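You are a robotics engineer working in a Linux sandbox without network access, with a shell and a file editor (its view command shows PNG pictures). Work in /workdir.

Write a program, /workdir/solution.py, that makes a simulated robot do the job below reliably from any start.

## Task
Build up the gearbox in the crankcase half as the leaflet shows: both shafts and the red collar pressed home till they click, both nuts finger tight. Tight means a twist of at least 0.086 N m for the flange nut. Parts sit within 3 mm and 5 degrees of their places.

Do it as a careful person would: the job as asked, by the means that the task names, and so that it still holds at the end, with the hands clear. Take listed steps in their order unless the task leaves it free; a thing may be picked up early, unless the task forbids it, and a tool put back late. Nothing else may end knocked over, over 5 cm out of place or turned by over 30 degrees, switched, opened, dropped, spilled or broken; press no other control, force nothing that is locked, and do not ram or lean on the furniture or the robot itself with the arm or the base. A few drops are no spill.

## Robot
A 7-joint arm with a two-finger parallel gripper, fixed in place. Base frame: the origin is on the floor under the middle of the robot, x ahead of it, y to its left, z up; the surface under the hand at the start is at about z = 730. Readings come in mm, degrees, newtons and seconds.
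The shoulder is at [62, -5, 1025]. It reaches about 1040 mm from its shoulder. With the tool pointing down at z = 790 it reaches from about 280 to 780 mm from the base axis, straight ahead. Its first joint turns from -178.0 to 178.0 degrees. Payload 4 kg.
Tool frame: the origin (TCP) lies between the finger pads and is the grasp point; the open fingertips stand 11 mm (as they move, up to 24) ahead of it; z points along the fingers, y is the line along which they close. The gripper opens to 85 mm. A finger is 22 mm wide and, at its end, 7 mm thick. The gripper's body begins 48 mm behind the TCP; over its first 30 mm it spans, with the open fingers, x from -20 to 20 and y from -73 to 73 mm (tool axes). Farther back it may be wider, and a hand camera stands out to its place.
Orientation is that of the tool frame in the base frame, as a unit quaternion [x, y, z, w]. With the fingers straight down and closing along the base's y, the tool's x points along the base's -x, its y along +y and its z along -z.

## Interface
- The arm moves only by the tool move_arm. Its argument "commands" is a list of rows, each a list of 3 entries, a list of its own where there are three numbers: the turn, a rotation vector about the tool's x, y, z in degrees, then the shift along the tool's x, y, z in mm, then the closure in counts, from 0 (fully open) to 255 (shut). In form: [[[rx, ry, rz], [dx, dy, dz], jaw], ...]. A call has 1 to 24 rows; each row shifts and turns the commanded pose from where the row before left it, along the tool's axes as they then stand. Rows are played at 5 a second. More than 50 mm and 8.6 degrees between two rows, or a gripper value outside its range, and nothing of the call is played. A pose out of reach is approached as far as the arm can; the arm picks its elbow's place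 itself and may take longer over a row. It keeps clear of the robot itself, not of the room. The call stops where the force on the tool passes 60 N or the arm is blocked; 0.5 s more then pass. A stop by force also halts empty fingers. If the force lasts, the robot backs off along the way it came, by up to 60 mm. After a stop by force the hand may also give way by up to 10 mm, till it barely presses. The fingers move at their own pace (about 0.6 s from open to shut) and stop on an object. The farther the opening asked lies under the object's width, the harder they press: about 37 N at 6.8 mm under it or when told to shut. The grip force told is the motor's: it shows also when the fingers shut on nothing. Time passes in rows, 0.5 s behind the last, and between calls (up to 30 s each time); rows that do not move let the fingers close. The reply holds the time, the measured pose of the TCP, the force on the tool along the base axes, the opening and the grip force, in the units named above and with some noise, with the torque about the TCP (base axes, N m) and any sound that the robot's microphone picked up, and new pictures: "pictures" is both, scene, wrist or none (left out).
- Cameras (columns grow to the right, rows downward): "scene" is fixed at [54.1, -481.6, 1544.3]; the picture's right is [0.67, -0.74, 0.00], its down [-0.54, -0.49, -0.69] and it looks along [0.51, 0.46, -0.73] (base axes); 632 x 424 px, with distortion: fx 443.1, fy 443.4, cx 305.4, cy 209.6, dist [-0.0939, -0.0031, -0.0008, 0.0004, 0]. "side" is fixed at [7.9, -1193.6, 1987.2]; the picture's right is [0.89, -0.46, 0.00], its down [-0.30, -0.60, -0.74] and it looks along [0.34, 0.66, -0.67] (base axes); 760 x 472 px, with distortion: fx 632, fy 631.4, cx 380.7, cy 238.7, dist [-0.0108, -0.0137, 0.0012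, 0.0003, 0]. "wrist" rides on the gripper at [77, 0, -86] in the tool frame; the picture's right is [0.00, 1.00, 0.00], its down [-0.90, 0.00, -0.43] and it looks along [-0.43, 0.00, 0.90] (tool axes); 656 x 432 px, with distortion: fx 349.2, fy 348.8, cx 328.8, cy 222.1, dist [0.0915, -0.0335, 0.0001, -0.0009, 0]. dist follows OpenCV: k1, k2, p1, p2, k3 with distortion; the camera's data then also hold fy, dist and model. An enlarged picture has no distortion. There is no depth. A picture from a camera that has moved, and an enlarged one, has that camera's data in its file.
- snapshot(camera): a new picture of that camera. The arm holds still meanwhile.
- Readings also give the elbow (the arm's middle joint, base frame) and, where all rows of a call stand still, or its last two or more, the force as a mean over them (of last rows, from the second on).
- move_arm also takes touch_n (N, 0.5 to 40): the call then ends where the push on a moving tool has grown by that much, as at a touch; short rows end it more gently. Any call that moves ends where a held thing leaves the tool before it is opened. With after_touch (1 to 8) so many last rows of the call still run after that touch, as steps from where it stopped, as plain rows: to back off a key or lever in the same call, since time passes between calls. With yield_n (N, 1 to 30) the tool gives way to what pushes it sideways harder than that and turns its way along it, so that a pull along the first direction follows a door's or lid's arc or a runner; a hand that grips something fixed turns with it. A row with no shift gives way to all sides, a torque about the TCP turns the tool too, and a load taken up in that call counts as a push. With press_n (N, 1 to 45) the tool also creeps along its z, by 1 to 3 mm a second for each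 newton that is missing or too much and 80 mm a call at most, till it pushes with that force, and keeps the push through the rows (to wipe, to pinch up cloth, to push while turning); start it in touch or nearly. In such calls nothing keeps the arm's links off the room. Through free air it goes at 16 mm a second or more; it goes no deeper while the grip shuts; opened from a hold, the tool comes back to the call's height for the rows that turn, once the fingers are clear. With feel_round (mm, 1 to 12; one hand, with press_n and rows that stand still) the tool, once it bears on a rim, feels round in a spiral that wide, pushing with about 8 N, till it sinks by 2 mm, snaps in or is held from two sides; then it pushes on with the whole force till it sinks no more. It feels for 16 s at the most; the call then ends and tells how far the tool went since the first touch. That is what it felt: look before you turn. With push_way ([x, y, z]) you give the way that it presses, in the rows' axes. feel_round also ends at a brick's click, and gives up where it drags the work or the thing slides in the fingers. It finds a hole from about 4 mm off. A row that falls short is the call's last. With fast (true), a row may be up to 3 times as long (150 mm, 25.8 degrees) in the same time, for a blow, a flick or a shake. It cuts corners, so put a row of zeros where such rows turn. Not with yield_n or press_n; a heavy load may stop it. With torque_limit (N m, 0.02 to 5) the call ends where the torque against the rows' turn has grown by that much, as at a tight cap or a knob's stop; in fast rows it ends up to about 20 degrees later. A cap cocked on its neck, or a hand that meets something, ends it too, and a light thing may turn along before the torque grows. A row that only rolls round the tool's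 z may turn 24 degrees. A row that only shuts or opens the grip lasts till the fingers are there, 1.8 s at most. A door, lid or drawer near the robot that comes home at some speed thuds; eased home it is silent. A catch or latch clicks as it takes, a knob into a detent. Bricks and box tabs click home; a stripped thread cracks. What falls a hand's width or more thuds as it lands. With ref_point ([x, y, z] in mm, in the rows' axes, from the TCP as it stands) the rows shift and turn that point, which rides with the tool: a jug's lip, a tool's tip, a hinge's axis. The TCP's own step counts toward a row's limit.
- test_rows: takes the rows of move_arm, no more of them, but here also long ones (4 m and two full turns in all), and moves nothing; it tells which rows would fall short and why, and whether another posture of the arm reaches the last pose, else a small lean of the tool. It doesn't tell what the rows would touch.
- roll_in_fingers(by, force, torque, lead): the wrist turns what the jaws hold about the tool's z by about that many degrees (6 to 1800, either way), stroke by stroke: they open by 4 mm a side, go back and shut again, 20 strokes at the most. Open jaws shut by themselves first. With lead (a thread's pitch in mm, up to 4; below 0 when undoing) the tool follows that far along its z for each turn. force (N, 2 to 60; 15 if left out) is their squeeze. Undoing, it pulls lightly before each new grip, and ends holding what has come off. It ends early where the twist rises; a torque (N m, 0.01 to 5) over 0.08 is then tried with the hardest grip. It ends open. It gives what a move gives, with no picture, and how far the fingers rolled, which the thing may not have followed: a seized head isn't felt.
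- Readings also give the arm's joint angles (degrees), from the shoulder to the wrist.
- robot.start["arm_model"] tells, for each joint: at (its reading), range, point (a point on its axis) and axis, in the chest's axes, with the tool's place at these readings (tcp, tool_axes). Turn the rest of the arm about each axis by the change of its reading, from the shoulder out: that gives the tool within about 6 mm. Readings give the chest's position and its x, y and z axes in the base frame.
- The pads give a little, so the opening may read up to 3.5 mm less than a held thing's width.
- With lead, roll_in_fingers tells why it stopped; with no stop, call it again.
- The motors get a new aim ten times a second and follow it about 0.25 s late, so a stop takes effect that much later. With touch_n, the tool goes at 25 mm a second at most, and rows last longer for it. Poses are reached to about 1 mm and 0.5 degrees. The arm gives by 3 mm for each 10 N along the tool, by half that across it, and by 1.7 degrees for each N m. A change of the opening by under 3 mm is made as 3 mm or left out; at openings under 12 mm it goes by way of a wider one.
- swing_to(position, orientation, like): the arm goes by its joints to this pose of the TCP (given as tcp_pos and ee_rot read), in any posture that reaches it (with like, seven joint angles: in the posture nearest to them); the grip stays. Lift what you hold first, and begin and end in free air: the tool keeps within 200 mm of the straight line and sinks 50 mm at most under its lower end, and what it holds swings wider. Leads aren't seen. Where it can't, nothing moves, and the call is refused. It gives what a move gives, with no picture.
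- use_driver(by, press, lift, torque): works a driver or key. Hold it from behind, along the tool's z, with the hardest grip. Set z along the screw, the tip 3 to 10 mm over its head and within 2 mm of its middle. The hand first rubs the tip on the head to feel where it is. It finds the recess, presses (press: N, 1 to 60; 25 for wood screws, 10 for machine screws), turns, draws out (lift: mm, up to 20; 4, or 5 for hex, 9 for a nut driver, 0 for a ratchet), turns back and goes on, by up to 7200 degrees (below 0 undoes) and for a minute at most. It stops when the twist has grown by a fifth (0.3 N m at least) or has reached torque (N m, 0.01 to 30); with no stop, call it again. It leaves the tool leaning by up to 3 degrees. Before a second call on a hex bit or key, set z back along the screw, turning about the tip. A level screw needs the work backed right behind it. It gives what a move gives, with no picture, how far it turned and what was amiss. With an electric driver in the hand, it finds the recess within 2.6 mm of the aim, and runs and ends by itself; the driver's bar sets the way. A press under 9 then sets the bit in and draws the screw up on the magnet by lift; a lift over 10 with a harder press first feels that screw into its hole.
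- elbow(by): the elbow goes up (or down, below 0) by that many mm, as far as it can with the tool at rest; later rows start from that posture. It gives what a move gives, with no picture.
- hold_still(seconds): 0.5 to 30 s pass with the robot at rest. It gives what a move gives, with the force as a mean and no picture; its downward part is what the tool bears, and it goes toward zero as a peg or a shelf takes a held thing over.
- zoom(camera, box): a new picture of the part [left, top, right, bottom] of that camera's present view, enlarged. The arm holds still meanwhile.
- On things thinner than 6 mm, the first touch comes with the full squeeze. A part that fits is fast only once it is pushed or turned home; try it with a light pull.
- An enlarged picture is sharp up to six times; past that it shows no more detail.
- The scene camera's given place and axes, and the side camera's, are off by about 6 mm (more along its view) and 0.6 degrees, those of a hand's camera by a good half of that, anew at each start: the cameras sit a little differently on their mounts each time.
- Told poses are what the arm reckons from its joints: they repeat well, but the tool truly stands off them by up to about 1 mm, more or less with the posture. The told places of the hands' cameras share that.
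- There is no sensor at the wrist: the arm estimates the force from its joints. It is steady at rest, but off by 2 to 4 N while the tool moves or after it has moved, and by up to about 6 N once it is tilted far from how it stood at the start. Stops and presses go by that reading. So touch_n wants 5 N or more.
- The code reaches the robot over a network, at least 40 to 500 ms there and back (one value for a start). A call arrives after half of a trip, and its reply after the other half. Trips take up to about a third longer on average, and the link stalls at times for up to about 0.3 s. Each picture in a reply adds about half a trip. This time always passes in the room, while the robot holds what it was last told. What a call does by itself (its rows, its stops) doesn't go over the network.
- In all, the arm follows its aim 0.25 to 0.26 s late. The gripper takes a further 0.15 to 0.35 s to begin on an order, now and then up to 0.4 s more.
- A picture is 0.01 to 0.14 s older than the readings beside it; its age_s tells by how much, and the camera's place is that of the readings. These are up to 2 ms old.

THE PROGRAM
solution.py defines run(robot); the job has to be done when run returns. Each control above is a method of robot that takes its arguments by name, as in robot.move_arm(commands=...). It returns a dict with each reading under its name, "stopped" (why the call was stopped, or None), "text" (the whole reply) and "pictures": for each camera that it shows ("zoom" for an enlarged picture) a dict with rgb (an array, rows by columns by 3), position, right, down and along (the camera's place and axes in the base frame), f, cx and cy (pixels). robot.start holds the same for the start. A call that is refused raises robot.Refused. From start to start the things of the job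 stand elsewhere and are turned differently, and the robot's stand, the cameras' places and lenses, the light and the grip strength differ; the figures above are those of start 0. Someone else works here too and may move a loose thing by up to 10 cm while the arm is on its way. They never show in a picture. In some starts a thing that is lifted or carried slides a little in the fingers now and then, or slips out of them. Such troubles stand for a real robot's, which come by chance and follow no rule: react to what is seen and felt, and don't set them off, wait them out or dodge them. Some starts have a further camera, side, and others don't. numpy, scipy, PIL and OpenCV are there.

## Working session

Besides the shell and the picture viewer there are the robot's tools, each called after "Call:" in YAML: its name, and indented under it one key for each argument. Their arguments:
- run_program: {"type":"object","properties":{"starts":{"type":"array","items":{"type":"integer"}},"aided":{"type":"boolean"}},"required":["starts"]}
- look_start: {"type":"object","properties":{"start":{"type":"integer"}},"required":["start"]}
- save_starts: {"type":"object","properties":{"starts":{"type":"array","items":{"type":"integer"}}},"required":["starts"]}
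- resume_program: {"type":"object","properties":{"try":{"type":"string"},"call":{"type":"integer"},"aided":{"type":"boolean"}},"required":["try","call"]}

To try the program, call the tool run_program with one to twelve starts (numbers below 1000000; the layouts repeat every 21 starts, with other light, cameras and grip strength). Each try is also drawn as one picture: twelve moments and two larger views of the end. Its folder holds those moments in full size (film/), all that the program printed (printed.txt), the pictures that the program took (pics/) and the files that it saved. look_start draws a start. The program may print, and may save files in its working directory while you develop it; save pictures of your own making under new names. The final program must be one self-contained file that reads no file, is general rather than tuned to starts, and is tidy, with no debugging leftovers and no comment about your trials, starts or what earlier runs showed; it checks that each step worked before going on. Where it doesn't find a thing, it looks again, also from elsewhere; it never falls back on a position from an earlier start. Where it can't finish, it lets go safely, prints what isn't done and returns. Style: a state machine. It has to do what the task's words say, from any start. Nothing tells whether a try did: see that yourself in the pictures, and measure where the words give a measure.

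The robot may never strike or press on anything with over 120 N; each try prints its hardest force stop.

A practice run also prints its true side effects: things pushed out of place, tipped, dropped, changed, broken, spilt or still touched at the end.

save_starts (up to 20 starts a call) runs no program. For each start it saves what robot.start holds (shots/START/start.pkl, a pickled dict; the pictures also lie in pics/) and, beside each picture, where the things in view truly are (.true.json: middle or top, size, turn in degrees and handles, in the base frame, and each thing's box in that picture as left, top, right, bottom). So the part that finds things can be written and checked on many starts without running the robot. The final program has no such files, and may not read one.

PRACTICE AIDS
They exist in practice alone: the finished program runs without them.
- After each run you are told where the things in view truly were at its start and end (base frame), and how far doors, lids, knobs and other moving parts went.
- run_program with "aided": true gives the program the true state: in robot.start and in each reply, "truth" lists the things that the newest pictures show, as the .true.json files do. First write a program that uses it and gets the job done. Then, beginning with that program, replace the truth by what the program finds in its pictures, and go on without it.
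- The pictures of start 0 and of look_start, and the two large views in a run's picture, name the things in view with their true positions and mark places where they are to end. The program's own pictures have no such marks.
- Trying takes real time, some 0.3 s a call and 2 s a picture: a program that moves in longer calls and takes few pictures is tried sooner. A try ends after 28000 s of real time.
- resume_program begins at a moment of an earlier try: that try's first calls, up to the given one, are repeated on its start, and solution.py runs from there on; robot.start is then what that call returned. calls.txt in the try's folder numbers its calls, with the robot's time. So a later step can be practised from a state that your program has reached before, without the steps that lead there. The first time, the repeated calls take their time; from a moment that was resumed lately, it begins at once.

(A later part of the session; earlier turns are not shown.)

View /workdir/my/a.png

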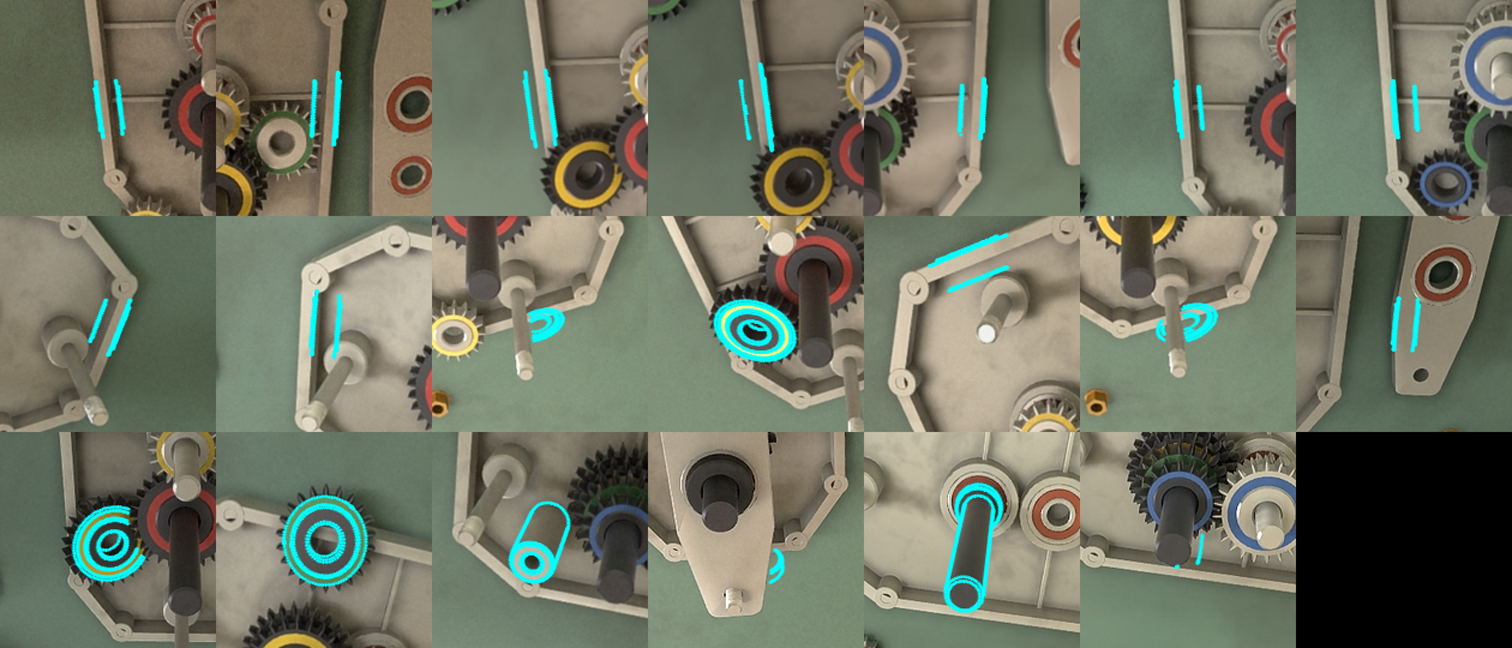

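```bash
cd /workdir && ls && wc -l src/*.py && cat src/a_head.py src/b_shapes.py
```

```text
core.py
dev_drop.py
dev_log.py
dev_pack.py
dev_trace.py
dl.py
ed.py
lib0.py
lib1.py
lib2.py
meas.py
meas2.py
meas3.py
mk.py
mont.py
my
pics
rect.py
replay.py
rl.py
runs
shots
sm.py
solution.py
src
src_v0
src_v1
start0
t1.py
t10.py
t11.py
t12.py
t13.py
t14.py
t15.py
t16.py
t17.py
t18.py
t19.py
t2.py
t20.py
t21.py
t22.py
t23.py
t24.py
t25.py
t26.py
t27.py
t28.py
t29.py
t3.py
t30.py
t31.py
t4.py
t5.py
t6.py
t7.py
t8.py
t9.py
tl.py
tomo.py
x_hand.py
x_survey.py
   83 src/a_head.py
  180 src/b_shapes.py
  120 src/c_parts.py
  226 src/d_vision.py
  284 src/e_arm.py
  107 src/f_bench.py
  118 src/g_plan.py
  144 src/h_find.py
  508 src/i_job.py
 1770 total
"""Builds up the gearbox in the crankcase half, as a state machine guided by the hand camera.

Lengths are in mm, angles in degrees, forces in N. A pose is a 4 x 4 matrix. A part's frame has
its origin in the middle of its underside and its z along its bore.
"""
from collections import Counter
from dataclasses import dataclass, field, replace
from enum import Enum, auto
from functools import cached_property, lru_cache
from itertools import chain, product

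import cv2
import numpy as np
from scipy import ndimage
from scipy.optimize import least_squares
from scipy.spatial.transform import Rotation

TABLE = 730.0
UP = np.array([0.0, 0.0, 1.0])


# ---------------------------------------------------------------- geometry

def turn(x=0.0, y=0.0, z=0.0):
    """The rotation matrix of a rotation vector."""
    return Rotation.from_rotvec([x, y, z], degrees=True).as_matrix()


def turn_between(a, b):
    """The shortest rotation that takes direction a to direction b."""
    return Rotation.align_vectors([b], [a])[0].as_matrix()


def pose_of(place=(0, 0, 0), axes=np.eye(3)):
    pose = np.eye(4)
    pose[:3, :3], pose[:3, 3] = axes, place
    return pose


def shifted(pose, by):
    return pose_of(pose[:3, 3] + by, pose[:3, :3])


def raised(poses, rises):
    poses = poses.copy()
    poses[:, 2, 3] += rises
    return poses


def carry(pose, points):
    """Takes points from the frame of a pose, or of each of several, to the outer frame."""
    return points @ np.swapaxes(pose[..., :3, :3], -1, -2) + pose[..., None, :3, 3]


def unit(vectors):
    return vectors / (np.linalg.norm(vectors, axis=-1, keepdims=True) + 1e-12)


def angle_between(a, b):
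    return np.degrees(np.arccos(np.clip(unit(a) @ unit(b), -1, 1)))


def heading(vector):
    return np.degrees(np.arctan2(vector[1], vector[0]))


def wrapped(angle, period=360):
    return (angle + period / 2) % period - period / 2


def at_height(points, z):
    return np.column_stack([points, np.full(len(points), z)])


def square_grid(half, step):
    line = np.arange(-(half // step), half // step + 1) * step
    return np.stack(np.meshgrid(line, line), -1).reshape(-1, 2)


def ramp(value, zero, one):
    """Goes linearly from 0 to 1 as the value goes from the one limit to the other."""
    return np.clip((value - zero) / (one - zero), 0, 1)


# ---------------------------------------------------------------- shapes

@dataclass
class Circle:
    radius: float
    chamfer: float = 0.0
    centre: tuple = (0.0, 0.0)

    def distance(self, xy):
        return np.hypot(xy[..., 0] - self.centre[0], xy[..., 1] - self.centre[1]) - self.radius

    def trace(self, step):
        """Points along the contour and their outward normals."""
        angles = np.linspace(0, 2 * np.pi, max(int(6.3 * self.radius / step), 12), endpoint=False)
        normals = np.column_stack([np.cos(angles), np.sin(angles)])
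        return self.centre + self.radius * normals, normals


@dataclass
class Polygon:
    """A convex contour with both mirror symmetries, given by its corners in the first quadrant."""
    quarter: list
    chamfer: float = 0.0
    centre: tuple = (0.0, 0.0)

    def __post_init__(self):
        quarter = np.array(self.quarter, float)
        half = np.vstack([quarter, quarter[::-1] * [-1, 1]])
        corners = np.vstack([half, -half]) + self.centre
        sides = np.roll(corners, -1, axis=0) - corners
        real = np.linalg.norm(sides, axis=1) > 0
        self.corners, self.sides = corners[real], sides[real]
        self.normals = unit(self.sides[:, ::-1] * [1, -1])

    def distance(self, xy):
        return (xy @ self.normals.T - np.sum(self.corners * self.normals, axis=1)).max(axis=-1)

    def trace(self, step):
        counts = np.maximum(np.linalg.norm(self.sides, axis=1) // step, 2).astype(int)
        points = [corner + np.outer((np.arange(count) + 0.5) / count, side)
                  for corner, side, count in zip(self.corners, self.sides, counts)]
        return np.vstack(points), np.repeat(self.normals, counts, axis=0)


@dataclass
class Solid:
    """An upright prism of one colour, with holes through it."""
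    colour: str
    bottom: float
    top: float
    outline: object
    holes: list = field(default_factory=list)

    def moved(self, x, z):
        outline, *holes = (replace(contour, centre=(contour.centre[0] + x, contour.centre[1]))
                           for contour, _ in self.contours())
        return Solid(self.colour, self.bottom + z, self.top + z, outline, holes)

    def contours(self):
        return [(self.outline, 1)] + [(hole, -1) for hole in self.holes]

    def depth(self, points):
        """How far points lie inside the solid; below zero for those outside."""
        from_end = np.minimum(points[..., 2] - self.bottom, self.top - points[..., 2])
        depth = from_end
        for contour, sign in self.contours():
            from_wall = -sign * contour.distance(points[..., :2])
            depth = np.minimum(depth, np.minimum(from_wall, from_wall + from_end - contour.chamfer))
        return depth

    def edges(self, step):
        """Rows of a point on an edge and the edge's direction there."""
        rows = []
        for contour, sign in self.contours():
            points, normals = contour.trace(step)
            along = at_height(normals[:, ::-1] * [-1, 1], 0)
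            cut = contour.chamfer
            for z, inward in ((self.top, -1), (self.bottom, 1)):
                rows.append(np.hstack([at_height(points, z + inward * cut), along]))
                if cut:
                    rows.append(np.hstack([at_height(points - sign * cut * normals, z), along]))
        return np.vstack(rows)

    def surface(self, step):
        """Rows of a point on the solid's ends or outer wall and the normal there."""
        rim, normals = self.outline.trace(step)
        grid = rim.mean(axis=0) + square_grid(np.ptp(rim, axis=0).max() / 2, step)
        grid = grid[self.depth(at_height(grid, (self.bottom + self.top) / 2)) > 0.5]
        rows = [np.hstack([at_height(grid, z), np.tile(sign * UP, (len(grid), 1))])
                for z, sign in ((self.top, 1), (self.bottom, -1))]
        rows += [np.hstack([at_height(rim, z), at_height(normals, 0)])
                 for z in np.arange(self.bottom + 1, self.top - 0.5, 2 * step)]
        return np.vstack(rows)


class Shape:
    """The model of a thing: solids whose edges and colours show, and teeth that only take up room."""

    def __init__(self, *solids, teeth=(), step=1.0):
        self.solids, self.teeth, self.step = solids, teeth, step
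        self.height = max(solid.top for solid in solids)
        self.centre = UP * self.height / 2
        self.body = np.vstack([solid.surface(step)[:, :3] for solid in (*solids, *teeth)])
        self.radius = np.linalg.norm(self.body[:, :2], axis=1).max()

    def joined(self, other, x, z):
        """This shape with another one set in it."""
        return Shape(*self.solids, *(solid.moved(x, z) for solid in other.solids),
                     teeth=(*self.teeth, *(solid.moved(x, z) for solid in other.teeth)), step=self.step)

    def depth(self, points):
        return np.max([solid.depth(points) for solid in (*self.solids, *self.teeth)], axis=0)

    @cached_property
    def edges(self):
        rows = np.unique(np.vstack([solid.edges(self.step) for solid in self.solids]).round(3), axis=0)
        return rows[self.depth(rows[:, :3]) < 0.05]

    @cached_property
    def surfaces(self):
        rows = {}
        for solid in self.solids:
            rows.setdefault(solid.colour, []).append(solid.surface(self.step))
        return {colour: np.vstack(parts) for colour, parts in rows.items()}

    def flanks(self, eye):
        """The straight outlines that round walls show to an eye, as rows like the edges."""
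        rows = [np.empty((0, 6))]
        for solid in self.solids:
            wall = solid.outline
            if isinstance(wall, Circle) and solid.top - solid.bottom > 7:
                towards = eye[:2] - wall.centre
                if np.linalg.norm(towards) > 2 * wall.radius:
                    spread = np.degrees(np.arccos(wall.radius / np.linalg.norm(towards)))
                    levels = np.arange(solid.bottom + 1, solid.top - 1, self.step)
                    for side in (-spread, spread):
                        xy = wall.centre + wall.radius * turn(z=heading(towards) + side)[:2, 0]
                        rows.append([[*xy, level, *UP] for level in levels])
        return np.vstack(rows)

    def in_sight(self, points, eye):
        """Which points the thing itself does not hide from an eye given in its frame."""
        reach = np.geomspace(0.5, 2 * max(self.height, self.radius), 14)
        probes = points[:, None] + unit(eye - points)[:, None] * reach[:, None]
        return self.depth(probes).max(axis=1) < 0.04

    def surround(self, eye, count):
        """Points that an eye sees 3 mm outside the thing's outline."""
        body = thinned(self.body, 3000)
        depth_axes = turn_between(UP, eye - self.centre)
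        seen = (body - eye) @ depth_axes
        flat = seen[:, :2] / -seen[:, 2:]
        points = []
        for direction in Circle(count).trace(6.3)[1]:
            points.append(body[np.argmax(flat @ direction)] + 3 * depth_axes[:, :2] @ direction)
        return np.array(points)


def thinned(rows, most):
    return rows[np.random.default_rng(0).permutation(len(rows))[:most]]


class Aspect:
    """What an eye, given in a shape's frame, sees of the shape."""

    def __init__(self, shape, eye, most, in_frame=None):
        def visible(rows, most):
            rows = thinned(rows[in_frame(rows[:, :3])] if in_frame else rows, 4 * most)
            return rows[shape.in_sight(rows[:, :3], eye)][:most]

        self.edges = visible(np.vstack([shape.edges, shape.flanks(eye)]), most)
        self.surround = shape.surround(eye, 16)
        self.patches = {}
        for colour, rows in shape.surfaces.items():
            facing = np.sum(unit(eye - rows[:, :3]) * rows[:, 3:], axis=1) > 0.6
            points = visible(rows[facing], max(most // 6, 16))[:, :3]
            if len(points) > 4:
                self.patches[colour] = points
```

```bash
cd /workdir && cat src/c_parts.py src/d_vision.py
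```

```text
# ---------------------------------------------------------------- the gearbox

BRIGHT, DARK, STUDS = -21, 21, (-83, 83)    # where the shafts and the studs stand along the case
BORES = {"grey": 6.35, "dark": 7.85}        # of what goes on the shaft of that steel


@dataclass(eq=False)
class Part:
    name: str
    shape: Shape
    width: float                # between the pads
    hold: tuple                 # the stretch of its side, from the underside up, that the pads may take
    bore: float = 0.0           # the diameter of the hole in its middle
    reversible: bool = True     # it fits either way up


def ring(name, colour, bore, radius, height, hold_from=0):
    shape = Shape(Solid(colour, 0, height, Circle(radius, 1), [Circle(bore, 1)]))
    return Part(name, shape, 2 * radius, (hold_from, height), 2 * bore)


def gear(colour, steel, hub, band, root, tip):
    solids = [Solid(steel, 0, 12, Circle(hub, 1), [Circle(BORES[steel], 1)]),
              Solid(colour, 0.9, 11.1, Circle(band), [Circle(hub)])]
    if root > band + 1:
        solids.append(Solid(steel, 1, 11, Circle(root), [Circle(band)]))
    shape = Shape(*solids, teeth=[Solid(steel, 1, 11, Circle(tip), [Circle(root)])], step=1.3)
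    name = f"{colour} ringed {'dark' if steel == 'dark' else 'bright'} gear"
    return Part(name, shape, 2 * tip, (1, 11), 2 * BORES[steel])


def shaft(name, steel, radius, shoulder, length):
    shape = Shape(Solid(steel, 0, length, Circle(radius, 1.2)),
                  Solid(steel, 10, 16, Circle(shoulder, 0.5), [Circle(radius)]))
    return Part(name, shape, 2 * radius, (length - 30, length), reversible=False)


def bearing(x, bottom, top, *radii):
    bore, inner, outer, rim = (Circle(radius, 0, (x, 0)) for radius in radii)
    return [Solid("grey", bottom, top, inner, [bore]), Solid("red", bottom, top, outer, [inner]),
            Solid("grey", bottom, top, rim, [outer])]


def crankcase():
    hollow, floor = Polygon([(101.6, 35.8), (65.8, 60)]), 14
    solids = [Solid("grey", 0, 30.2, Polygon([(107.6, 39.6), (68, 65.9)]), [hollow]), Solid("grey", 0, floor, hollow),
              *bearing(BRIGHT, floor, 25.9, 6.2, 9.3, 13.6, 20.4), *bearing(DARK, floor, 25.9, 7.6, 10.4, 14, 20.4)]
    for corner in Polygon([(101.5, 37), (65.6, 60.8)]).corners:
        solids.append(Solid("grey", 0, 30.2, Circle(6.6, 0, corner)))
    for x in STUDS:
        solids += [Solid("grey", floor, 36, Circle(10.8, 0, (x, 0))), Solid("grey", 36, 114, Circle(4, 1, (x, 0)))]
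    return Shape(*solids, step=1.8)


def bridge():
    holes = [Circle(radius, 0, (x, 0)) for radius, x in zip((4.6, 4.6, 13.6, 17.6), (*STUDS, BRIGHT, DARK))]
    shape = Shape(Solid("grey", 0, 10, Polygon([(97, 12.8), (45, 23)]), holes),
                  *bearing(BRIGHT, 0, 10, 6.35, 8.6, 12, 13.6), *bearing(DARK, 0, 10, 7.85, 10.9, 15.3, 17.6), step=1.5)
    return Part("bearing bridge", shape, 46, (0, 10))


def sprocket():
    shape = Shape(Solid("brass", 0, 10, Circle(13.9, 1), [Circle(7.85, 1)]),
                  Solid("brass", 1.5, 8.5, Circle(22.1), [Circle(13.9)]),
                  teeth=[Solid("brass", 1.5, 8.5, Circle(29), [Circle(22.1)])], step=1.3)
    return Part("front sprocket", shape, 57, (1.5, 8.5), 15.7)


def flange_nut():
    shape = Shape(Solid("bronze", 0, 2.7, Circle(8.5, 0.8), [Circle(4.3)]),
                  Solid("bronze", 2.7, 12, Polygon([(7.5, 0), (3.75, 6.5)]), [Circle(4.3)]), step=0.7)
    return Part("flange nut", shape, 14, (4, 12), 8.6, reversible=False)


CASE = crankcase()
BLOCK = Shape(Solid("wood", 0, 22, Polygon([(60, 25)])), step=1.5)
SOCKETS = [pose_of([x, 0, 12]) for x in (-32, 32)]      # where the shafts stand in the block
DARK_SHAFT, BRIGHT_SHAFT = SHAFTS = shaft("dark shaft", "dark", 7.5, 11.5, 114), shaft("bright shaft", "grey", 6, 10, 88)
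GEARS = [(gear("red", "grey", 8.85, 11.3, 11.5, 15.5), gear("red", "dark", 15.85, 20.35, 25.45, 29.5)),
         (gear("yellow", "grey", 11.85, 14.35, 14.5, 18.5), gear("yellow", "dark", 15.85, 20.35, 22.45, 26.5)),
         (gear("green", "grey", 14.35, 17.25, 17.5, 21.5), gear("green", "dark", 15.85, 19.3, 19.5, 23.5)),
         (gear("blue", "grey", 14.35, 18.85, 21.45, 25.5), gear("blue", "dark", 12.8, 15.3, 15.5, 19.5))]
MATES = {dark: bright for bright, dark in GEARS}
SMALL_SPACER = ring("small spacer", "bronze", 6.35, 9.5, 10)
LARGE_SPACER = ring("large spacer", "bronze", 7.85, 13, 10)
TUBE = ring("distance tube", "grey", 4.5, 10.5, 55, hold_from=28)
SEAL = ring("oil seal", "dark", 7.85, 15, 8)
COLLAR = ring("red collar", "red", 7.85, 12.5, 10)
BRIDGE, SPROCKET, NUT = bridge(), sprocket(), flange_nut()
LOOKALIKES = [(SMALL_SPACER, LARGE_SPACER, NUT), (COLLAR, GEARS[0][0]), *GEARS]


@dataclass(eq=False)
class Step:
    """A part and its place in the case. Heights are those of its underside over the table."""
    part: Part
    x: float
    mouth: float        # where it meets its shaft, stud or bore
    seat: float         # where it ends
    travel: float = 0   # the last of the way, for which it has to be pressed or screwed

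    def pose(self, height, spin=0.0):
        return pose_of([self.x, 0, height], turn(z=spin))


def leaflet():
    tops = {BRIGHT: 104, DARK: 130, STUDS[0]: 114, STUDS[1]: 114}

    def onto(x, part, seat, travel=0.0):
        return Step(part, x, tops[x], seat, travel)

    return [Step(DARK_SHAFT, DARK, 25.9, 16, 1.2), Step(BRIGHT_SHAFT, BRIGHT, 25.9, 16, 1.2),
            *(onto(x, part, 32 + 12 * level) for level, pair in enumerate(GEARS) for x, part in zip((BRIGHT, DARK), pair)),
            *(onto(x, TUBE, 36) for x in STUDS), onto(BRIGHT, SMALL_SPACER, 80), onto(DARK, LARGE_SPACER, 80),
            Step(BRIDGE, 0, tops[DARK], 91),
            onto(DARK, SEAL, 101), *(onto(x, NUT, 101, 7.3) for x in STUDS),
            onto(DARK, SPROCKET, 109),
            onto(DARK, COLLAR, 119, 1.3)]

# ---------------------------------------------------------------- pictures

# Each colour is a line, with a width, in the plane of log(red / green) and log(blue / green),
# both taken against the table's colour so that the light's cast drops out.
COLOURS = {
    "table": ((0.0, 0.0), (-0.01, 0.0), 0.06),
    "grey": ((0.15, 0.12), (0.21, -0.02), 0.06),
    "dark": ((0.14, 0.16), (0.2, 0.05), 0.09),
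    "red": ((0.68, -0.05), (1.17, -0.15), 0.18),
    "yellow": ((0.23, -0.35), (0.33, -1.25), 0.08),
    "bronze": ((0.36, -0.3), (0.63, -1.3), 0.09),
    "brass": ((0.22, -0.16), (0.25, -0.25), 0.06),
    "green": ((-0.12, -0.15), (-0.3, -0.36), 0.08),
    "blue": ((0.02, 0.36), (-0.2, 0.55), 0.1),
    "wood": ((0.34, -0.08), (0.42, -0.25), 0.08),
}
# Log(green) against the table's, from where a colour is ruled out to where it is allowed.
BRIGHTNESS = {"table": (-1.0, -0.7), "grey": (-0.6, -0.3), "dark": (0.4, 0.1)}
SHINY, GLARE = ("grey", "bronze", "brass"), (0.4, 0.55)
FAR = 9999


def shades(rgb):
    """Log(red / green), log(blue / green) and log(green) of colours."""
    red, green, blue = np.moveaxis(np.log(rgb.astype(np.float32) + 6), -1, 0)
    return np.stack([red - green, blue - green, green], axis=-1)


def sample(image, u, v):
    return cv2.remap(image, np.atleast_2d(u), np.atleast_2d(v), cv2.INTER_LINEAR)


class View:
    """An undistorted picture with its camera."""

    def __init__(self, rgb, lens, pose, table_shade):
        self.rgb, self.lens, self.pose, self.table_shade = rgb, lens, pose, table_shade
        self.eye = pose[:3, 3]
        self.matrix = lens @ np.linalg.inv(pose)[:3]
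        self.range = np.full(rgb.shape[:2], FAR, np.uint16)     # the depth up to which each pixel sees

    def project(self, points, pose=np.eye(4)):
        """Pixel columns, rows and depths of points given in a pose's frame, or in each of several."""
        matrix = (self.matrix @ pose).astype(np.float32)
        u, v, depth = np.moveaxis(matrix[..., :3] @ points.T.astype(np.float32) + matrix[..., 3:], -2, 0)
        return u / np.maximum(depth, 1), v / np.maximum(depth, 1), depth

    def sample(self, image, points, pose=np.eye(4)):
        u, v, _ = self.project(points, pose)
        return sample(image, u, v)

    def shows(self, points, pose=np.eye(4)):
        u, v, depth = self.project(points, pose)
        inside = (u > 1) & (v > 1) & (u < self.rgb.shape[1] - 2) & (v < self.rgb.shape[0] - 2)
        inside[inside] = depth[inside] < self.range[v[inside].astype(int), u[inside].astype(int)]
        return inside

    def hide(self, points, pose):
        """Leaves out what a convex thing covers in the picture."""
        hull = cv2.convexHull(np.column_stack(self.project(points, pose)[:2]).astype(np.int32))
        cv2.fillConvexPoly(self.range, hull, 0)
        cv2.polylines(self.range, [hull], True, 0, int(3 * self.pixels_per_mm(pose[:3, 3])) + 2)

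    def hide_behind(self, shape, pose):
        """Leaves out what lies behind a thing."""
        u, v, depth = self.project(shape.body[self.shows(shape.body, pose)], pose)
        ranges = np.full_like(self.range, FAR)
        np.minimum.at(ranges, (v.astype(int), u.astype(int)), (depth + 6).astype(np.uint16))
        size = 2 * int(1.3 * self.pixels_per_mm(carry(pose, shape.centre))) + 1
        self.range = np.minimum(self.range, cv2.erode(ranges, np.ones((size, size), np.uint8)))
        return self

    def pixels_per_mm(self, place):
        return self.lens[0, 0] / np.linalg.norm(place - self.eye)

    @lru_cache(64)
    def match(self, colour):
        """How well each pixel has the colour, from 0 to 255."""
        shade = shades(cv2.GaussianBlur(self.rgb, (0, 0), 0.6)) - self.table_shade
        start, end, width = (np.array(value, np.float32) for value in COLOURS[colour])
        offset, line = shade[..., :2] - start, end - start
        along = np.clip(offset @ line / (line @ line), 0, 1)
        match = ramp(np.linalg.norm(offset - along[..., None] * line, axis=-1), 2 * width, width)
        if colour in BRIGHTNESS:
            match *= ramp(shade[..., 2], *BRIGHTNESS[colour])
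        if colour in SHINY:
            match = np.maximum(match, 0.85 * ramp(shade[..., 2], *GLARE))
        return (255 * match).astype(np.uint8)

    @lru_cache(16)
    def gradients(self, scale):
        """The structure tensor of the colours, evened out so that faint edges count too."""
        blur = 0.7 * 1.25 ** scale
        smooth = cv2.GaussianBlur(np.sqrt(self.rgb.astype(np.float32)), (0, 0), blur)
        gx, gy = (cv2.Sobel(smooth, -1, *order) * (blur / 8) for order in ((1, 0), (0, 1)))
        tensor = np.dstack([np.einsum("ijk,ijk->ij", a, b) for a, b in ((gx, gx), (gx, gy), (gy, gy))])
        level = cv2.GaussianBlur(tensor[..., 0] + tensor[..., 2], (0, 0), 4 * blur)
        return tensor / (level + 0.01)[..., None]

    def aspect(self, shape, pose, most=400):
        eye = np.linalg.solve(pose, [*self.eye, 1])[:3]
        return Aspect(shape, eye, most, lambda points: self.shows(points, pose))

    def edge_score(self, aspect, poses, blur):
        """The mean strength of the picture's edges along the aspect's, at each pose."""
        if len(aspect.edges) < 20:
            return np.zeros(len(poses))
        u, v, _ = start = self.project(aspect.edges[:, :3], poses)
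        du, dv, _ = np.subtract(self.project(aspect.edges[:, :3] + aspect.edges[:, 3:], poses), start)
        tensor = sample(self.gradients(max(round(np.log(blur / 0.7) / np.log(1.25)), 0)), u, v)
        across = tensor[..., 0] * dv * dv - 2 * tensor[..., 1] * du * dv + tensor[..., 2] * du * du
        return np.sqrt(np.maximum(across, 0) / (du * du + dv * dv + 1e-9)).mean(axis=1)

    def share(self, colour, points, poses):
        return self.sample(self.match(colour), points, poses).mean(axis=1) / 255

    def colour_score(self, aspect, poses):
        """How well the picture has all the aspect's colours in their places, at each pose."""
        shares = [self.share(colour, points, poses) for colour, points in aspect.patches.items()]
        return np.prod(shares, axis=0) ** (1 / len(shares)) if shares else np.zeros(len(poses))

    def rough_score(self, aspect, poses, on_table):
        """A quick score for many poses: only those with the right colours have their edges tried."""
        score = self.colour_score(aspect, poses)
        if on_table:
            score *= 0.3 + 0.7 * self.share("table", aspect.surround, poses)
        good = score > 0.15
        if good.any():
            blur = self.pixels_per_mm(self.eye * [1, 1, 0] + TABLE * UP) * (1 if on_table else 1.3)
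            score[good] *= 0.5 * on_table + self.edge_score(aspect, poses[good], blur)
        return score * good


@dataclass
class Match:
    """A pose of a shape, and how well the pictures' edges, its colours and free table round it bear it out."""
    pose: np.ndarray
    edges: float
    colours: float
    free: float

    @property
    def score(self):
        return self.edges + self.colours + self.free


def varied(pose, centre, changes):
    """The pose shifted along its own axes, and turned about a point of the thing, by each row of changes."""
    steps = np.tile(np.eye(4), (len(changes), 1, 1))
    steps[:, :3, :3] = Rotation.from_rotvec(changes[:, 3:], degrees=True).as_matrix()
    steps[:, :3, 3] = centre + changes[:, :3] - steps[:, :3, :3] @ centre
    return pose @ steps


def maximise(score, spread, rounds=14, count=120):
    """A cross-entropy search that prefers small changes. Gives the best change found."""
    random = np.random.default_rng(0)
    free = np.flatnonzero(spread)
    best, root = np.zeros(len(free)), np.diag(spread[free])
    changes = np.zeros((count, len(spread)))
    for _ in range(rounds):
        tries = best + random.standard_normal((count, len(free))) @ root.T
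        tries[0] = best
        changes[:, free] = tries
        elite = tries[np.argsort(0.012 * np.sum((tries / spread[free]) ** 2, axis=1) - score(changes))[:count // 8]]
        steps = elite - best
        root = np.linalg.cholesky(0.8 * steps.T @ steps / len(steps) + 0.2 * root @ root.T)
        best = elite.mean(axis=0)
    changes[0, free] = best
    return changes[0]


def fit(shape, pose, views, spread, blurs=(0.5, 0.15), pivot=None):
    """Refines a pose, from coarse to fine.

    The spread tells how far it may be off along and about its own x, y and z.
    """
    spread, pivot = np.array(spread, float), shape.centre if pivot is None else pivot
    for blur in blurs:
        seen = [(view, view.aspect(shape, pose), blur * view.pixels_per_mm(pose[:3, 3])) for view in views]

        def scores(changes):
            poses = varied(pose, pivot, changes)
            return np.mean([(view.edge_score(aspect, poses, pixels), view.colour_score(aspect, poses))
                            for view, aspect, pixels in seen], axis=0)

        change = maximise(lambda changes: [1, 0.5] @ scores(changes), spread)[None]
        edges, colours = scores(change)[:, 0]
        pose, spread = varied(pose, pivot, change)[0], spread / 3
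    free = np.mean([view.share("table", aspect.surround, pose[None]) for view, aspect, _ in seen])
    return Match(pose, edges, colours, free)


def laid(shape, rests, places):
    """For each way of lying, the poses that have the shape's middle over the places."""
    for rest in rests:
        poses = np.tile(rest, (len(places), 1, 1))
        poses[:, :3, 3] += places - carry(rest, shape.centre) * [1, 1, 0]
        yield poses


def search(shape, batches, views, count, on_table=True):
    """Tries batches of poses that differ only in place. Gives the best few that lie apart."""
    found, aspects = [], {}
    for poses in filter(len, batches):
        up = tuple(poses[0, 2, :3].round(3))
        if up not in aspects:
            aspects[up] = Aspect(shape, shape.centre + 400 * np.array(up), 48)
        totals, weights = np.zeros((2, len(poses)))
        for view in views:
            weight = ramp(view.shows(aspects[up].edges[:12, :3], poses).mean(axis=1), 0.5, 1) ** 2
            shown = np.flatnonzero(weight)
            for first in range(0, len(shown), 10000):
                chunk = shown[first:first + 10000]
                totals[chunk] += weight[chunk] * view.rough_score(aspects[up], poses[chunk], on_table)
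            weights += weight
        totals /= np.maximum(weights, 0.7)
        found += [(totals[index], poses[index].copy()) for index in np.argsort(-totals)[:50 * count] if totals[index]]
    best, apart = [], np.clip(shape.radius, 10, 25)
    for _, pose in sorted(found, key=lambda entry: -entry[0]):
        if all(np.linalg.norm(carry(pose, shape.centre) - carry(other, shape.centre)) > apart for other in best):
            best.append(pose)
            if len(best) == count:
                break
    return best
```

```bash
cd /workdir && cat src/e_arm.py src/f_bench.py
```

```text
# ---------------------------------------------------------------- the arm

SHOULDER = np.array([60.0, 0.0, 1025.0])
UPPER_ARM, FOREARM, WRIST_TO_TCP = 420.8, 314.3, 309.5
FOLDED, REACH = 280.0, 723.0    # from the shoulder to the wrist, a little short of the elbow's ends
SAFE_HEIGHT = TABLE + 145       # above all that stands in the work area
PALM = 48.0                     # behind the TCP
PAD = 11.0                      # half a finger's width
WIDE_OPEN = 85.0
OVERVIEW = (125, 0, 530, 270)   # the middle of what open fingers leave free of the hand camera's picture
HALVES = (0, 0, 405, 270), (251, 0, 656, 270)
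SIGHT_ANGLE = 11.5              # between the tool's z and the middle of the overview


class Slipped(Exception):
    """The held part has left the fingers."""


class Blocked(Exception):
    """The arm did not get where it was sent."""


def fingertip(width):
    """How far the fingertips stand ahead of the TCP at an opening."""
    return float(np.interp(width, [18.5, 35, 60, 85], [24.2, 22.8, 18.9, 10.8]))


def hand_axes(bearing, pitch=0.0):
    """Fingers down, the camera's side towards the bearing, the fingers swung to that side by the pitch."""
    return turn(z=bearing) @ turn(y=-pitch) @ np.diag([1.0, -1.0, -1.0])


def loft(near, far, step):
    """Points on the near end and the sides of a block between two rectangles (x, x, y, y, z)."""
    near, far = np.array(near, float), np.array(far, float)
    sizes = near[1] - near[0], near[3] - near[2], near[4] - far[4]
    a, b, c = np.meshgrid(*(np.linspace(0, 1, int(size // step) + 2) for size in sizes))
    outer = (a % 1 == 0) | (b % 1 == 0) | (c == 0)
    x0, x1, y0, y1, z = (near + c[outer, None] * (far - near)).T
    return np.column_stack([x0 + a[outer] * (x1 - x0), y0 + b[outer] * (y1 - y0), z])


def finger_points(width):
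    """Points on the finger on the tool's +y side and on its links."""
    tip, half = fingertip(width), width / 2
    return np.vstack([loft((-PAD, PAD, half, half + 7.5, tip), (-PAD, PAD, half, half + 7.5, tip - 7), 8),
                      loft((-PAD, PAD, half, half + 14, tip - 7), (-PAD, PAD, half, half + 14, tip - 38), 9),
                      loft((-14, 14, half, half + 30, tip - 42), (-20, 20, 10, 72, -80), 11)])


@lru_cache
def hand_points(width):
    """Points on the fingers, the gripper's body, the wrist and the camera, in the tool frame."""
    finger = finger_points(width)
    return np.vstack([finger, finger * [1, -1, 1],
                      loft((-20, 20, -20, 20, -PALM), (-20, 20, -42, 42, -84), 9),
                      loft((-56, 40, -20, 20, -83), (-56, 40, -40, 40, -125), 14),
                      loft((-42, 80, -42, 42, -131), (-44, 60, -44, 44, -200), 20),
                      loft((64, 99, -16, 16, -81), (40, 99, -16, 16, -115), 12)])


def azimuth(place):
    return heading(place - SHOULDER)


def strain(poses):
    """How near the arm comes to the end of its reach or of a wrist joint at each pose; over 1 is beyond."""
    arm = poses[:, :3, 3] - WRIST_TO_TCP * poses[:, :3, 2] - SHOULDER
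    span = np.linalg.norm(arm, axis=1)
    at_wrist = np.arccos(np.clip((FOREARM ** 2 + span ** 2 - UPPER_ARM ** 2) / (2 * FOREARM * span), -1, 1))
    dip = at_wrist - np.arcsin(arm[:, 2] / span)
    forearm = Rotation.from_euler("ZY", np.column_stack([np.arctan2(arm[:, 1], arm[:, 0]), dip + np.pi / 2]))
    hand = forearm.inv() * Rotation.from_matrix(poses[:, :3, :3] @ turn(z=180))
    twist, bend, roll = hand.as_euler("ZYZ", degrees=True).T
    return np.max([1 + (span - REACH) / 100, 1 + (FOLDED - span) / 100,
                   abs(twist) / 100, abs(bend - 66) / 46, abs(roll) / 150], axis=0)


def within_reach(pose):
    """The pose, leaned outward about the TCP as far as the arm needs to reach it."""
    place = pose[:3, 3]
    across = turn(z=azimuth(place))[:, 1]
    for lean in range(60):
        axes = turn(*(-lean * across)) @ pose[:3, :3]
        if np.linalg.norm(place - WRIST_TO_TCP * axes[:, 2] - SHOULDER) <= REACH + 2:
            break
    return pose_of(place, axes)


def round_the_base(pose):
    """A pose as azimuth, distance, height, bearing and lean, in which a swing round the base is smooth."""
    place = pose[:3, 3]
    axes = turn(z=-azimuth(place)) @ pose[:3, :3]
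    lean = turn_between(-UP, axes[:, 2])
    return np.array([azimuth(place), np.linalg.norm((place - SHOULDER)[:2]), place[2],
                     heading(lean.T @ axes[:, 0]), *Rotation.from_matrix(lean).as_rotvec(degrees=True)[:2]])


def from_round_the_base(values):
    angle, distance, z, bearing, *lean = values
    place = SHOULDER * [1, 1, 0] + turn(z=angle) @ [distance, 0, z]
    return pose_of(place, turn(z=angle) @ turn(*lean) @ hand_axes(bearing))


def step_between(start, end):
    """The turn, about the start's axes, and the shift, along the base's, from one pose to another."""
    return Rotation.from_matrix(start[:3, :3].T @ end[:3, :3]).as_rotvec(degrees=True), end[:3, 3] - start[:3, 3]


def told_camera(picture):
    axes = np.column_stack([picture["right"], picture["down"], picture["along"]])
    return pose_of(picture["position"], Rotation.from_matrix(axes).as_matrix())


class Arm:
    """Moves the hand and takes its pictures."""

    def __init__(self, robot):
        self.robot = robot
        self.jaw = 0
        self.load = None                # points on the held part, in the tool frame
        self.held_width = 0.0
        self.clicked = False
        self.table_shade = None
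        self.read(robot.start)
        self.wide = robot.start["pictures"]["wrist"]
        self.mount = np.linalg.inv(self.pose) @ told_camera(self.wide)
        self.mount_error = np.eye(4)    # from the told camera to the true one
        self.frame_shift = np.zeros(3)  # from the camera's told places to the frame of the TCP's readings

    def read(self, reply):
        self.pose = pose_of(reply["tcp_pos"], Rotation.from_quat(reply["ee_rot"]).as_matrix())
        self.width = reply["gripper_width"]
        self.clicked |= "snap" in str(reply.get("heard"))
        if self.load is not None and (self.width < self.held_width - 5 or "left the tool" in str(reply["stopped"])):
            self.load = None
            raise Slipped
        return reply

    def play(self, poses, rest=0, **options):
        """Moves through the poses, then stands for some rows. Tells why it was stopped, if it was."""
        rows, at = [], self.pose
        for pose in poses:
            turned, shift = step_between(at, pose)
            count = int(max(np.linalg.norm(shift) / 49, np.linalg.norm(turned) / 8.5)) + 1
            for index in range(count):
                axes = at[:3, :3] @ turn(*(turned * index / count))
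                rows.append([(turned / count).tolist(), (axes.T @ shift / count).tolist(), self.jaw])
            at = pose
        rows += [[[0, 0, 0], [0, 0, 0], self.jaw]] * rest
        for first in range(0, len(rows), 24):
            reply = self.read(self.robot.move_arm(commands=rows[first:first + 24], **options))
            if reply["stopped"] or "out of reach" in reply["text"]:
                return reply["stopped"] or "out of reach"
        return None

    def line(self, goal, step, **options):
        """Moves straight to a pose in rows of a given length."""
        turned, shift = step_between(self.pose, goal)
        count = int(np.linalg.norm(shift) / step) + 1
        return self.play([within_reach(pose_of(self.pose[:3, 3] + shift * part, self.pose[:3, :3] @ turn(*(turned * part))))
                          for part in np.arange(1, count + 1) / count], **options)

    def off(self, goal):
        """How far the hand is from a pose, a degree counting as two millimetres."""
        turned, shift = step_between(self.pose, goal)
        return max(np.linalg.norm(shift), 2 * np.linalg.norm(turned))

    def settle(self, goal, tolerance):
        """Corrects the hand's pose in free air."""
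        for _ in range(4):
            if self.off(goal) < tolerance:
                break
            self.play([goal], rest=1)

    def approach(self, goal, gap, tolerance):
        """Comes down, ready to stop at a touch, and settles a gap above a pose."""
        near = within_reach(shifted(goal, UP * gap))
        for _ in range(2):
            self.line(near, 10, touch_n=9)
            if self.off(near) < 4:
                return self.settle(near, tolerance)
        raise Blocked

    def push(self, force, rows=4, **options):
        """Pushes straight down."""
        return self.play([], rest=rows, press_n=force, push_way=(-UP @ self.pose[:3, :3]).tolist(), **options)

    def above(self, pose):
        """The pose raised till the hand and its load clear everything."""
        points = hand_points(round(self.width))
        if self.load is not None:
            points = np.vstack([points, self.load])
        return shifted(pose, UP * max(SAFE_HEIGHT - carry(pose, points)[:, 2].min(), 0))

    def rise(self):
        top = self.above(self.pose)
        for _ in range(4):
            height = top[2, 3] - self.pose[2, 3]
            if height < 4:
                return
            lifts = [lift for lift in (3, 8, 16, 30, 55, 90, 125) if lift < height] + [height]
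            self.play([within_reach(shifted(top, UP * (lift - height))) for lift in lifts])
        raise Blocked

    def unwind(self):
        """Swings the arm into its plain posture: elbow up, wrist in the middle of its range."""
        self.rise()
        angle = np.clip(azimuth(self.pose[:3, 3]), -20, 20)
        goal = from_round_the_base([angle, 400, 1040, 0, 0, 0])
        self.read(self.robot.swing_to(position=goal[:3, 3].tolist(), like=[angle, 15, 0, 92, 0, 73, 0],
                                      orientation=Rotation.from_matrix(goal[:3, :3]).as_quat().tolist()))

    def travel(self, goal):
        """Goes up, then round the base to a pose, or to the safe height over it."""
        self.rise()
        goal = within_reach(self.above(goal))
        for _ in range(2):
            start, end = round_the_base(self.pose), round_the_base(goal)
            change = end - start
            way = np.linalg.norm([np.radians(change[0]) * max(start[1], end[1]), *change[1:3]])
            count = int(max(way / 40, np.linalg.norm([change[0] + change[3], *change[4:]]) / 8)) + 1
            self.play([within_reach(self.above(from_round_the_base(start + change * part)))
                       for part in np.arange(1, count + 1) / count], rest=2)
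            if self.off(goal) < 5:
                return
        raise Blocked

    def open(self, width):
        self.load = None
        jaw = int(round(np.interp(width, [0, 17.9, 34.7, 52.1, 68.9, WIDE_OPEN], [255, 200, 150, 100, 50, 0])))
        if jaw != self.jaw:
            self.jaw = jaw
            self.play([], rest=1)

    def shut(self):
        self.open(0)

    def picture(self, box):
        return self.robot.zoom(camera="wrist", box=[int(round(edge)) for edge in box])["pictures"]["zoom"]

    def close_up(self, place, radius):
        """An enlarged picture of a ball round a place."""
        x, y, z, _ = np.linalg.solve(self.pose @ self.mount @ self.mount_error, [*place, 1])
        rows, columns = self.wide["rgb"].shape[:2]
        half = np.clip(self.wide["f"] * radius * np.linalg.norm([x, y, z]) / z ** 2, 36, rows / 2)
        u = np.clip(self.wide["cx"] + self.wide["f"] * x / z, 1.5 * half, columns - 1.5 * half)
        v = np.clip(self.wide["cy"] + self.wide["f"] * y / z, half, rows - half)
        return self.picture([u - 1.5 * half, v - half, u + 1.5 * half, v + half])

    def view(self, picture):
        lens = np.array([[picture["f"], 0, picture["cx"]], [0, picture["f"], picture["cy"]], [0, 0, 1]])
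        pose = shifted(told_camera(picture), self.frame_shift) @ self.mount_error
        return View(picture["rgb"], lens, pose, self.table_shade)

    def past_the_fingers(self, picture):
        """A view of a picture just taken, without what the fingers and their load cover."""
        view = self.view(picture)
        for side in (1, -1):
            finger = finger_points(self.width) * [1, side, 1]
            view.hide(finger[finger[:, 2] > -PALM], self.pose)
        if self.load is not None:
            view.hide(self.load, self.pose)
        return view

    def look(self, place, distance, bearing=0.0, pitch=0.0):
        """Brings the camera to a distance from a place. The bearing counts from the place's azimuth."""
        poses = []
        for lean in sorted(range(-30, 60, 2), key=abs):
            axes = turn(z=azimuth(place)) @ turn(y=-lean) @ hand_axes(bearing, pitch)
            sight = axes @ turn(y=-SIGHT_ANGLE)[:, 2]
            poses.append(self.above(pose_of(place - distance * sight - axes @ self.mount[:3, 3], axes)))
        self.travel(poses[np.argmin(np.maximum(strain(np.array(poses)), 1))])

    def align_frames(self, poses, pictures):
        """Finds the steady offset between the readings of the TCP and of the camera from pictures taken at rest."""
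        poses, told = np.array(poses), np.array([picture["position"] for picture in pictures])

        def misfit(x):
            return [*(carry(poses, x[None, :3])[:, 0] - told - [*x[3:], 0]).ravel(), *(0.01 * x[3:])]

        x = least_squares(misfit, [*self.mount[:3, 3], 0, 0]).x
        self.mount[:3, 3], self.frame_shift = x[:3], np.array([*x[3:], 0])


# ---------------------------------------------------------------- the table

CELL = 2.0
CORNER = np.array([100.0, -800.0])
CELLS = (500, 800)
MARGINS = {10: 0.0, 6: 0.7, 2: 2.5}     # room to the sides of the hand, and what making do with it costs


def cells_of(points):
    index = np.rint((points[..., :2] - CORNER) / CELL).astype(int)
    return np.clip(index[..., 0], 0, CELLS[0] - 1), np.clip(index[..., 1], 0, CELLS[1] - 1)


def widened(image, by):
    size = 2 * int(by / CELL) + 1
    return cv2.dilate(image.astype(np.float32), cv2.getStructuringElement(cv2.MORPH_ELLIPSE, (size, size)))


def inwards(mask):
    """How far each cell lies inside a mask."""
    return CELL * cv2.distanceTransform(mask.astype(np.uint8), cv2.DIST_L2, 5)


def heights_of(things):
    """The height map of shapes at their poses."""
    heights = np.zeros(CELLS, np.float32)
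    for shape, pose in things:
        points = carry(pose, shape.body)
        np.maximum.at(heights, cells_of(points), points[:, 2] - TABLE)
    return ndimage.grey_closing(heights, 2)


def table_shade_in(views):
    """The colour that most of the table's middle has."""
    places = at_height(square_grid(230, 6) + [560, 50], TABLE)
    found = np.vstack([shades(view.sample(view.rgb, places)[0])[view.shows(places)] for view in views])
    shade = np.median(found, axis=0)
    for _ in range(3):
        distances = np.linalg.norm(found[:, :2] - shade[:2], axis=1)
        shade = np.median(found[distances <= max(0.06, np.quantile(distances, 0.2))], axis=0)
    return shade


class Bench:
    """Tells which cells of the table are taken. What has not been seen counts as taken."""

    def __init__(self):
        self.places = at_height(np.indices(CELLS).reshape(2, -1).T * CELL + CORNER, TABLE)
        self.taken = np.ones(CELLS, bool)

    def update(self, views):
        free, seen = np.zeros((2, *CELLS))
        for view in views:
            shown = view.shows(self.places).reshape(CELLS)
            u, v, _ = (values.reshape(CELLS) for values in view.project(self.places))
            free += shown & (sample(view.match("table"), u, v) > 127)
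            seen += shown
        blobs, _ = ndimage.label(np.where(seen > 0, free < 0.45 * seen, self.taken))
        self.taken = (blobs > 0) & (np.bincount(blobs.ravel())[blobs] > 10)

    def without(self, shape, pose):
        return self.taken & (widened(heights_of([(shape, pose)]) > 0, 5) == 0)

    def occupied(self, deepest, step):
        """The places on a grid that lie on a thing, and no deeper than given inside its outline."""
        near = (widened(self.taken, 8) > 0) & (inwards(self.taken) < deepest)
        grid = np.zeros(CELLS, bool)
        grid[::int(step / CELL), ::int(step / CELL)] = True
        places = self.places[(near & grid).ravel()]
        return places[(places[:, 0] > 240) & (np.linalg.norm(places - SHOULDER, axis=1) < 1060)]

    def free_spot(self, radius, near):
        """A place within easy reach with free table round it."""
        room = np.minimum(inwards(~self.taken).ravel(), radius + 50)
        reach = np.linalg.norm((self.places - SHOULDER)[:, :2], axis=1)
        return self.places[np.argmax(room - abs(reach - np.clip(reach, 380, 620))
                                     - 0.02 * np.linalg.norm(self.places - near, axis=1))]


class Relief:
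    """How high things stand: known ones by their shapes, small ones as low, broad ones as rising inwards."""

    def __init__(self, taken, things):
        known = heights_of(things)
        unknown = taken & (widened(known > 0, 10) == 0)
        broad = widened(inwards(unknown) > 34, 34) > 0
        heights = np.where(known > 0, known, 13 * taken + np.minimum(2 * inwards(broad), 47))
        self.ground = known + TABLE
        self.levels = {margin: widened(heights, margin) + TABLE + 1.5 for margin in MARGINS}

    def rises(self, poses, points):
        """For each margin, how far the points have to rise from each pose to be clear."""
        points = carry(poses, points)
        cells = cells_of(points)
        return {margin: np.maximum((level[cells] - points[..., 2]).max(axis=1), 0)
                for margin, level in self.levels.items()}

    def rested(self, shape, poses):
        """Poses that differ only in place, let down onto the known things; those that would topple are left out."""
        points = carry(poses, thinned(shape.body, 250))
        cells = cells_of(points)
        rises = (self.ground[cells] - points[..., 2]).max(axis=1)
        borne = self.levels[2][cells] + 1.5 > points[..., 2] + rises[:, None]
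        sides = (points[0] - carry(poses[0], shape.centre))[:, :2] @ Circle(1).trace(1)[1].T > -3
        return raised(poses, rises)[(borne @ sides).all(axis=1)]
```

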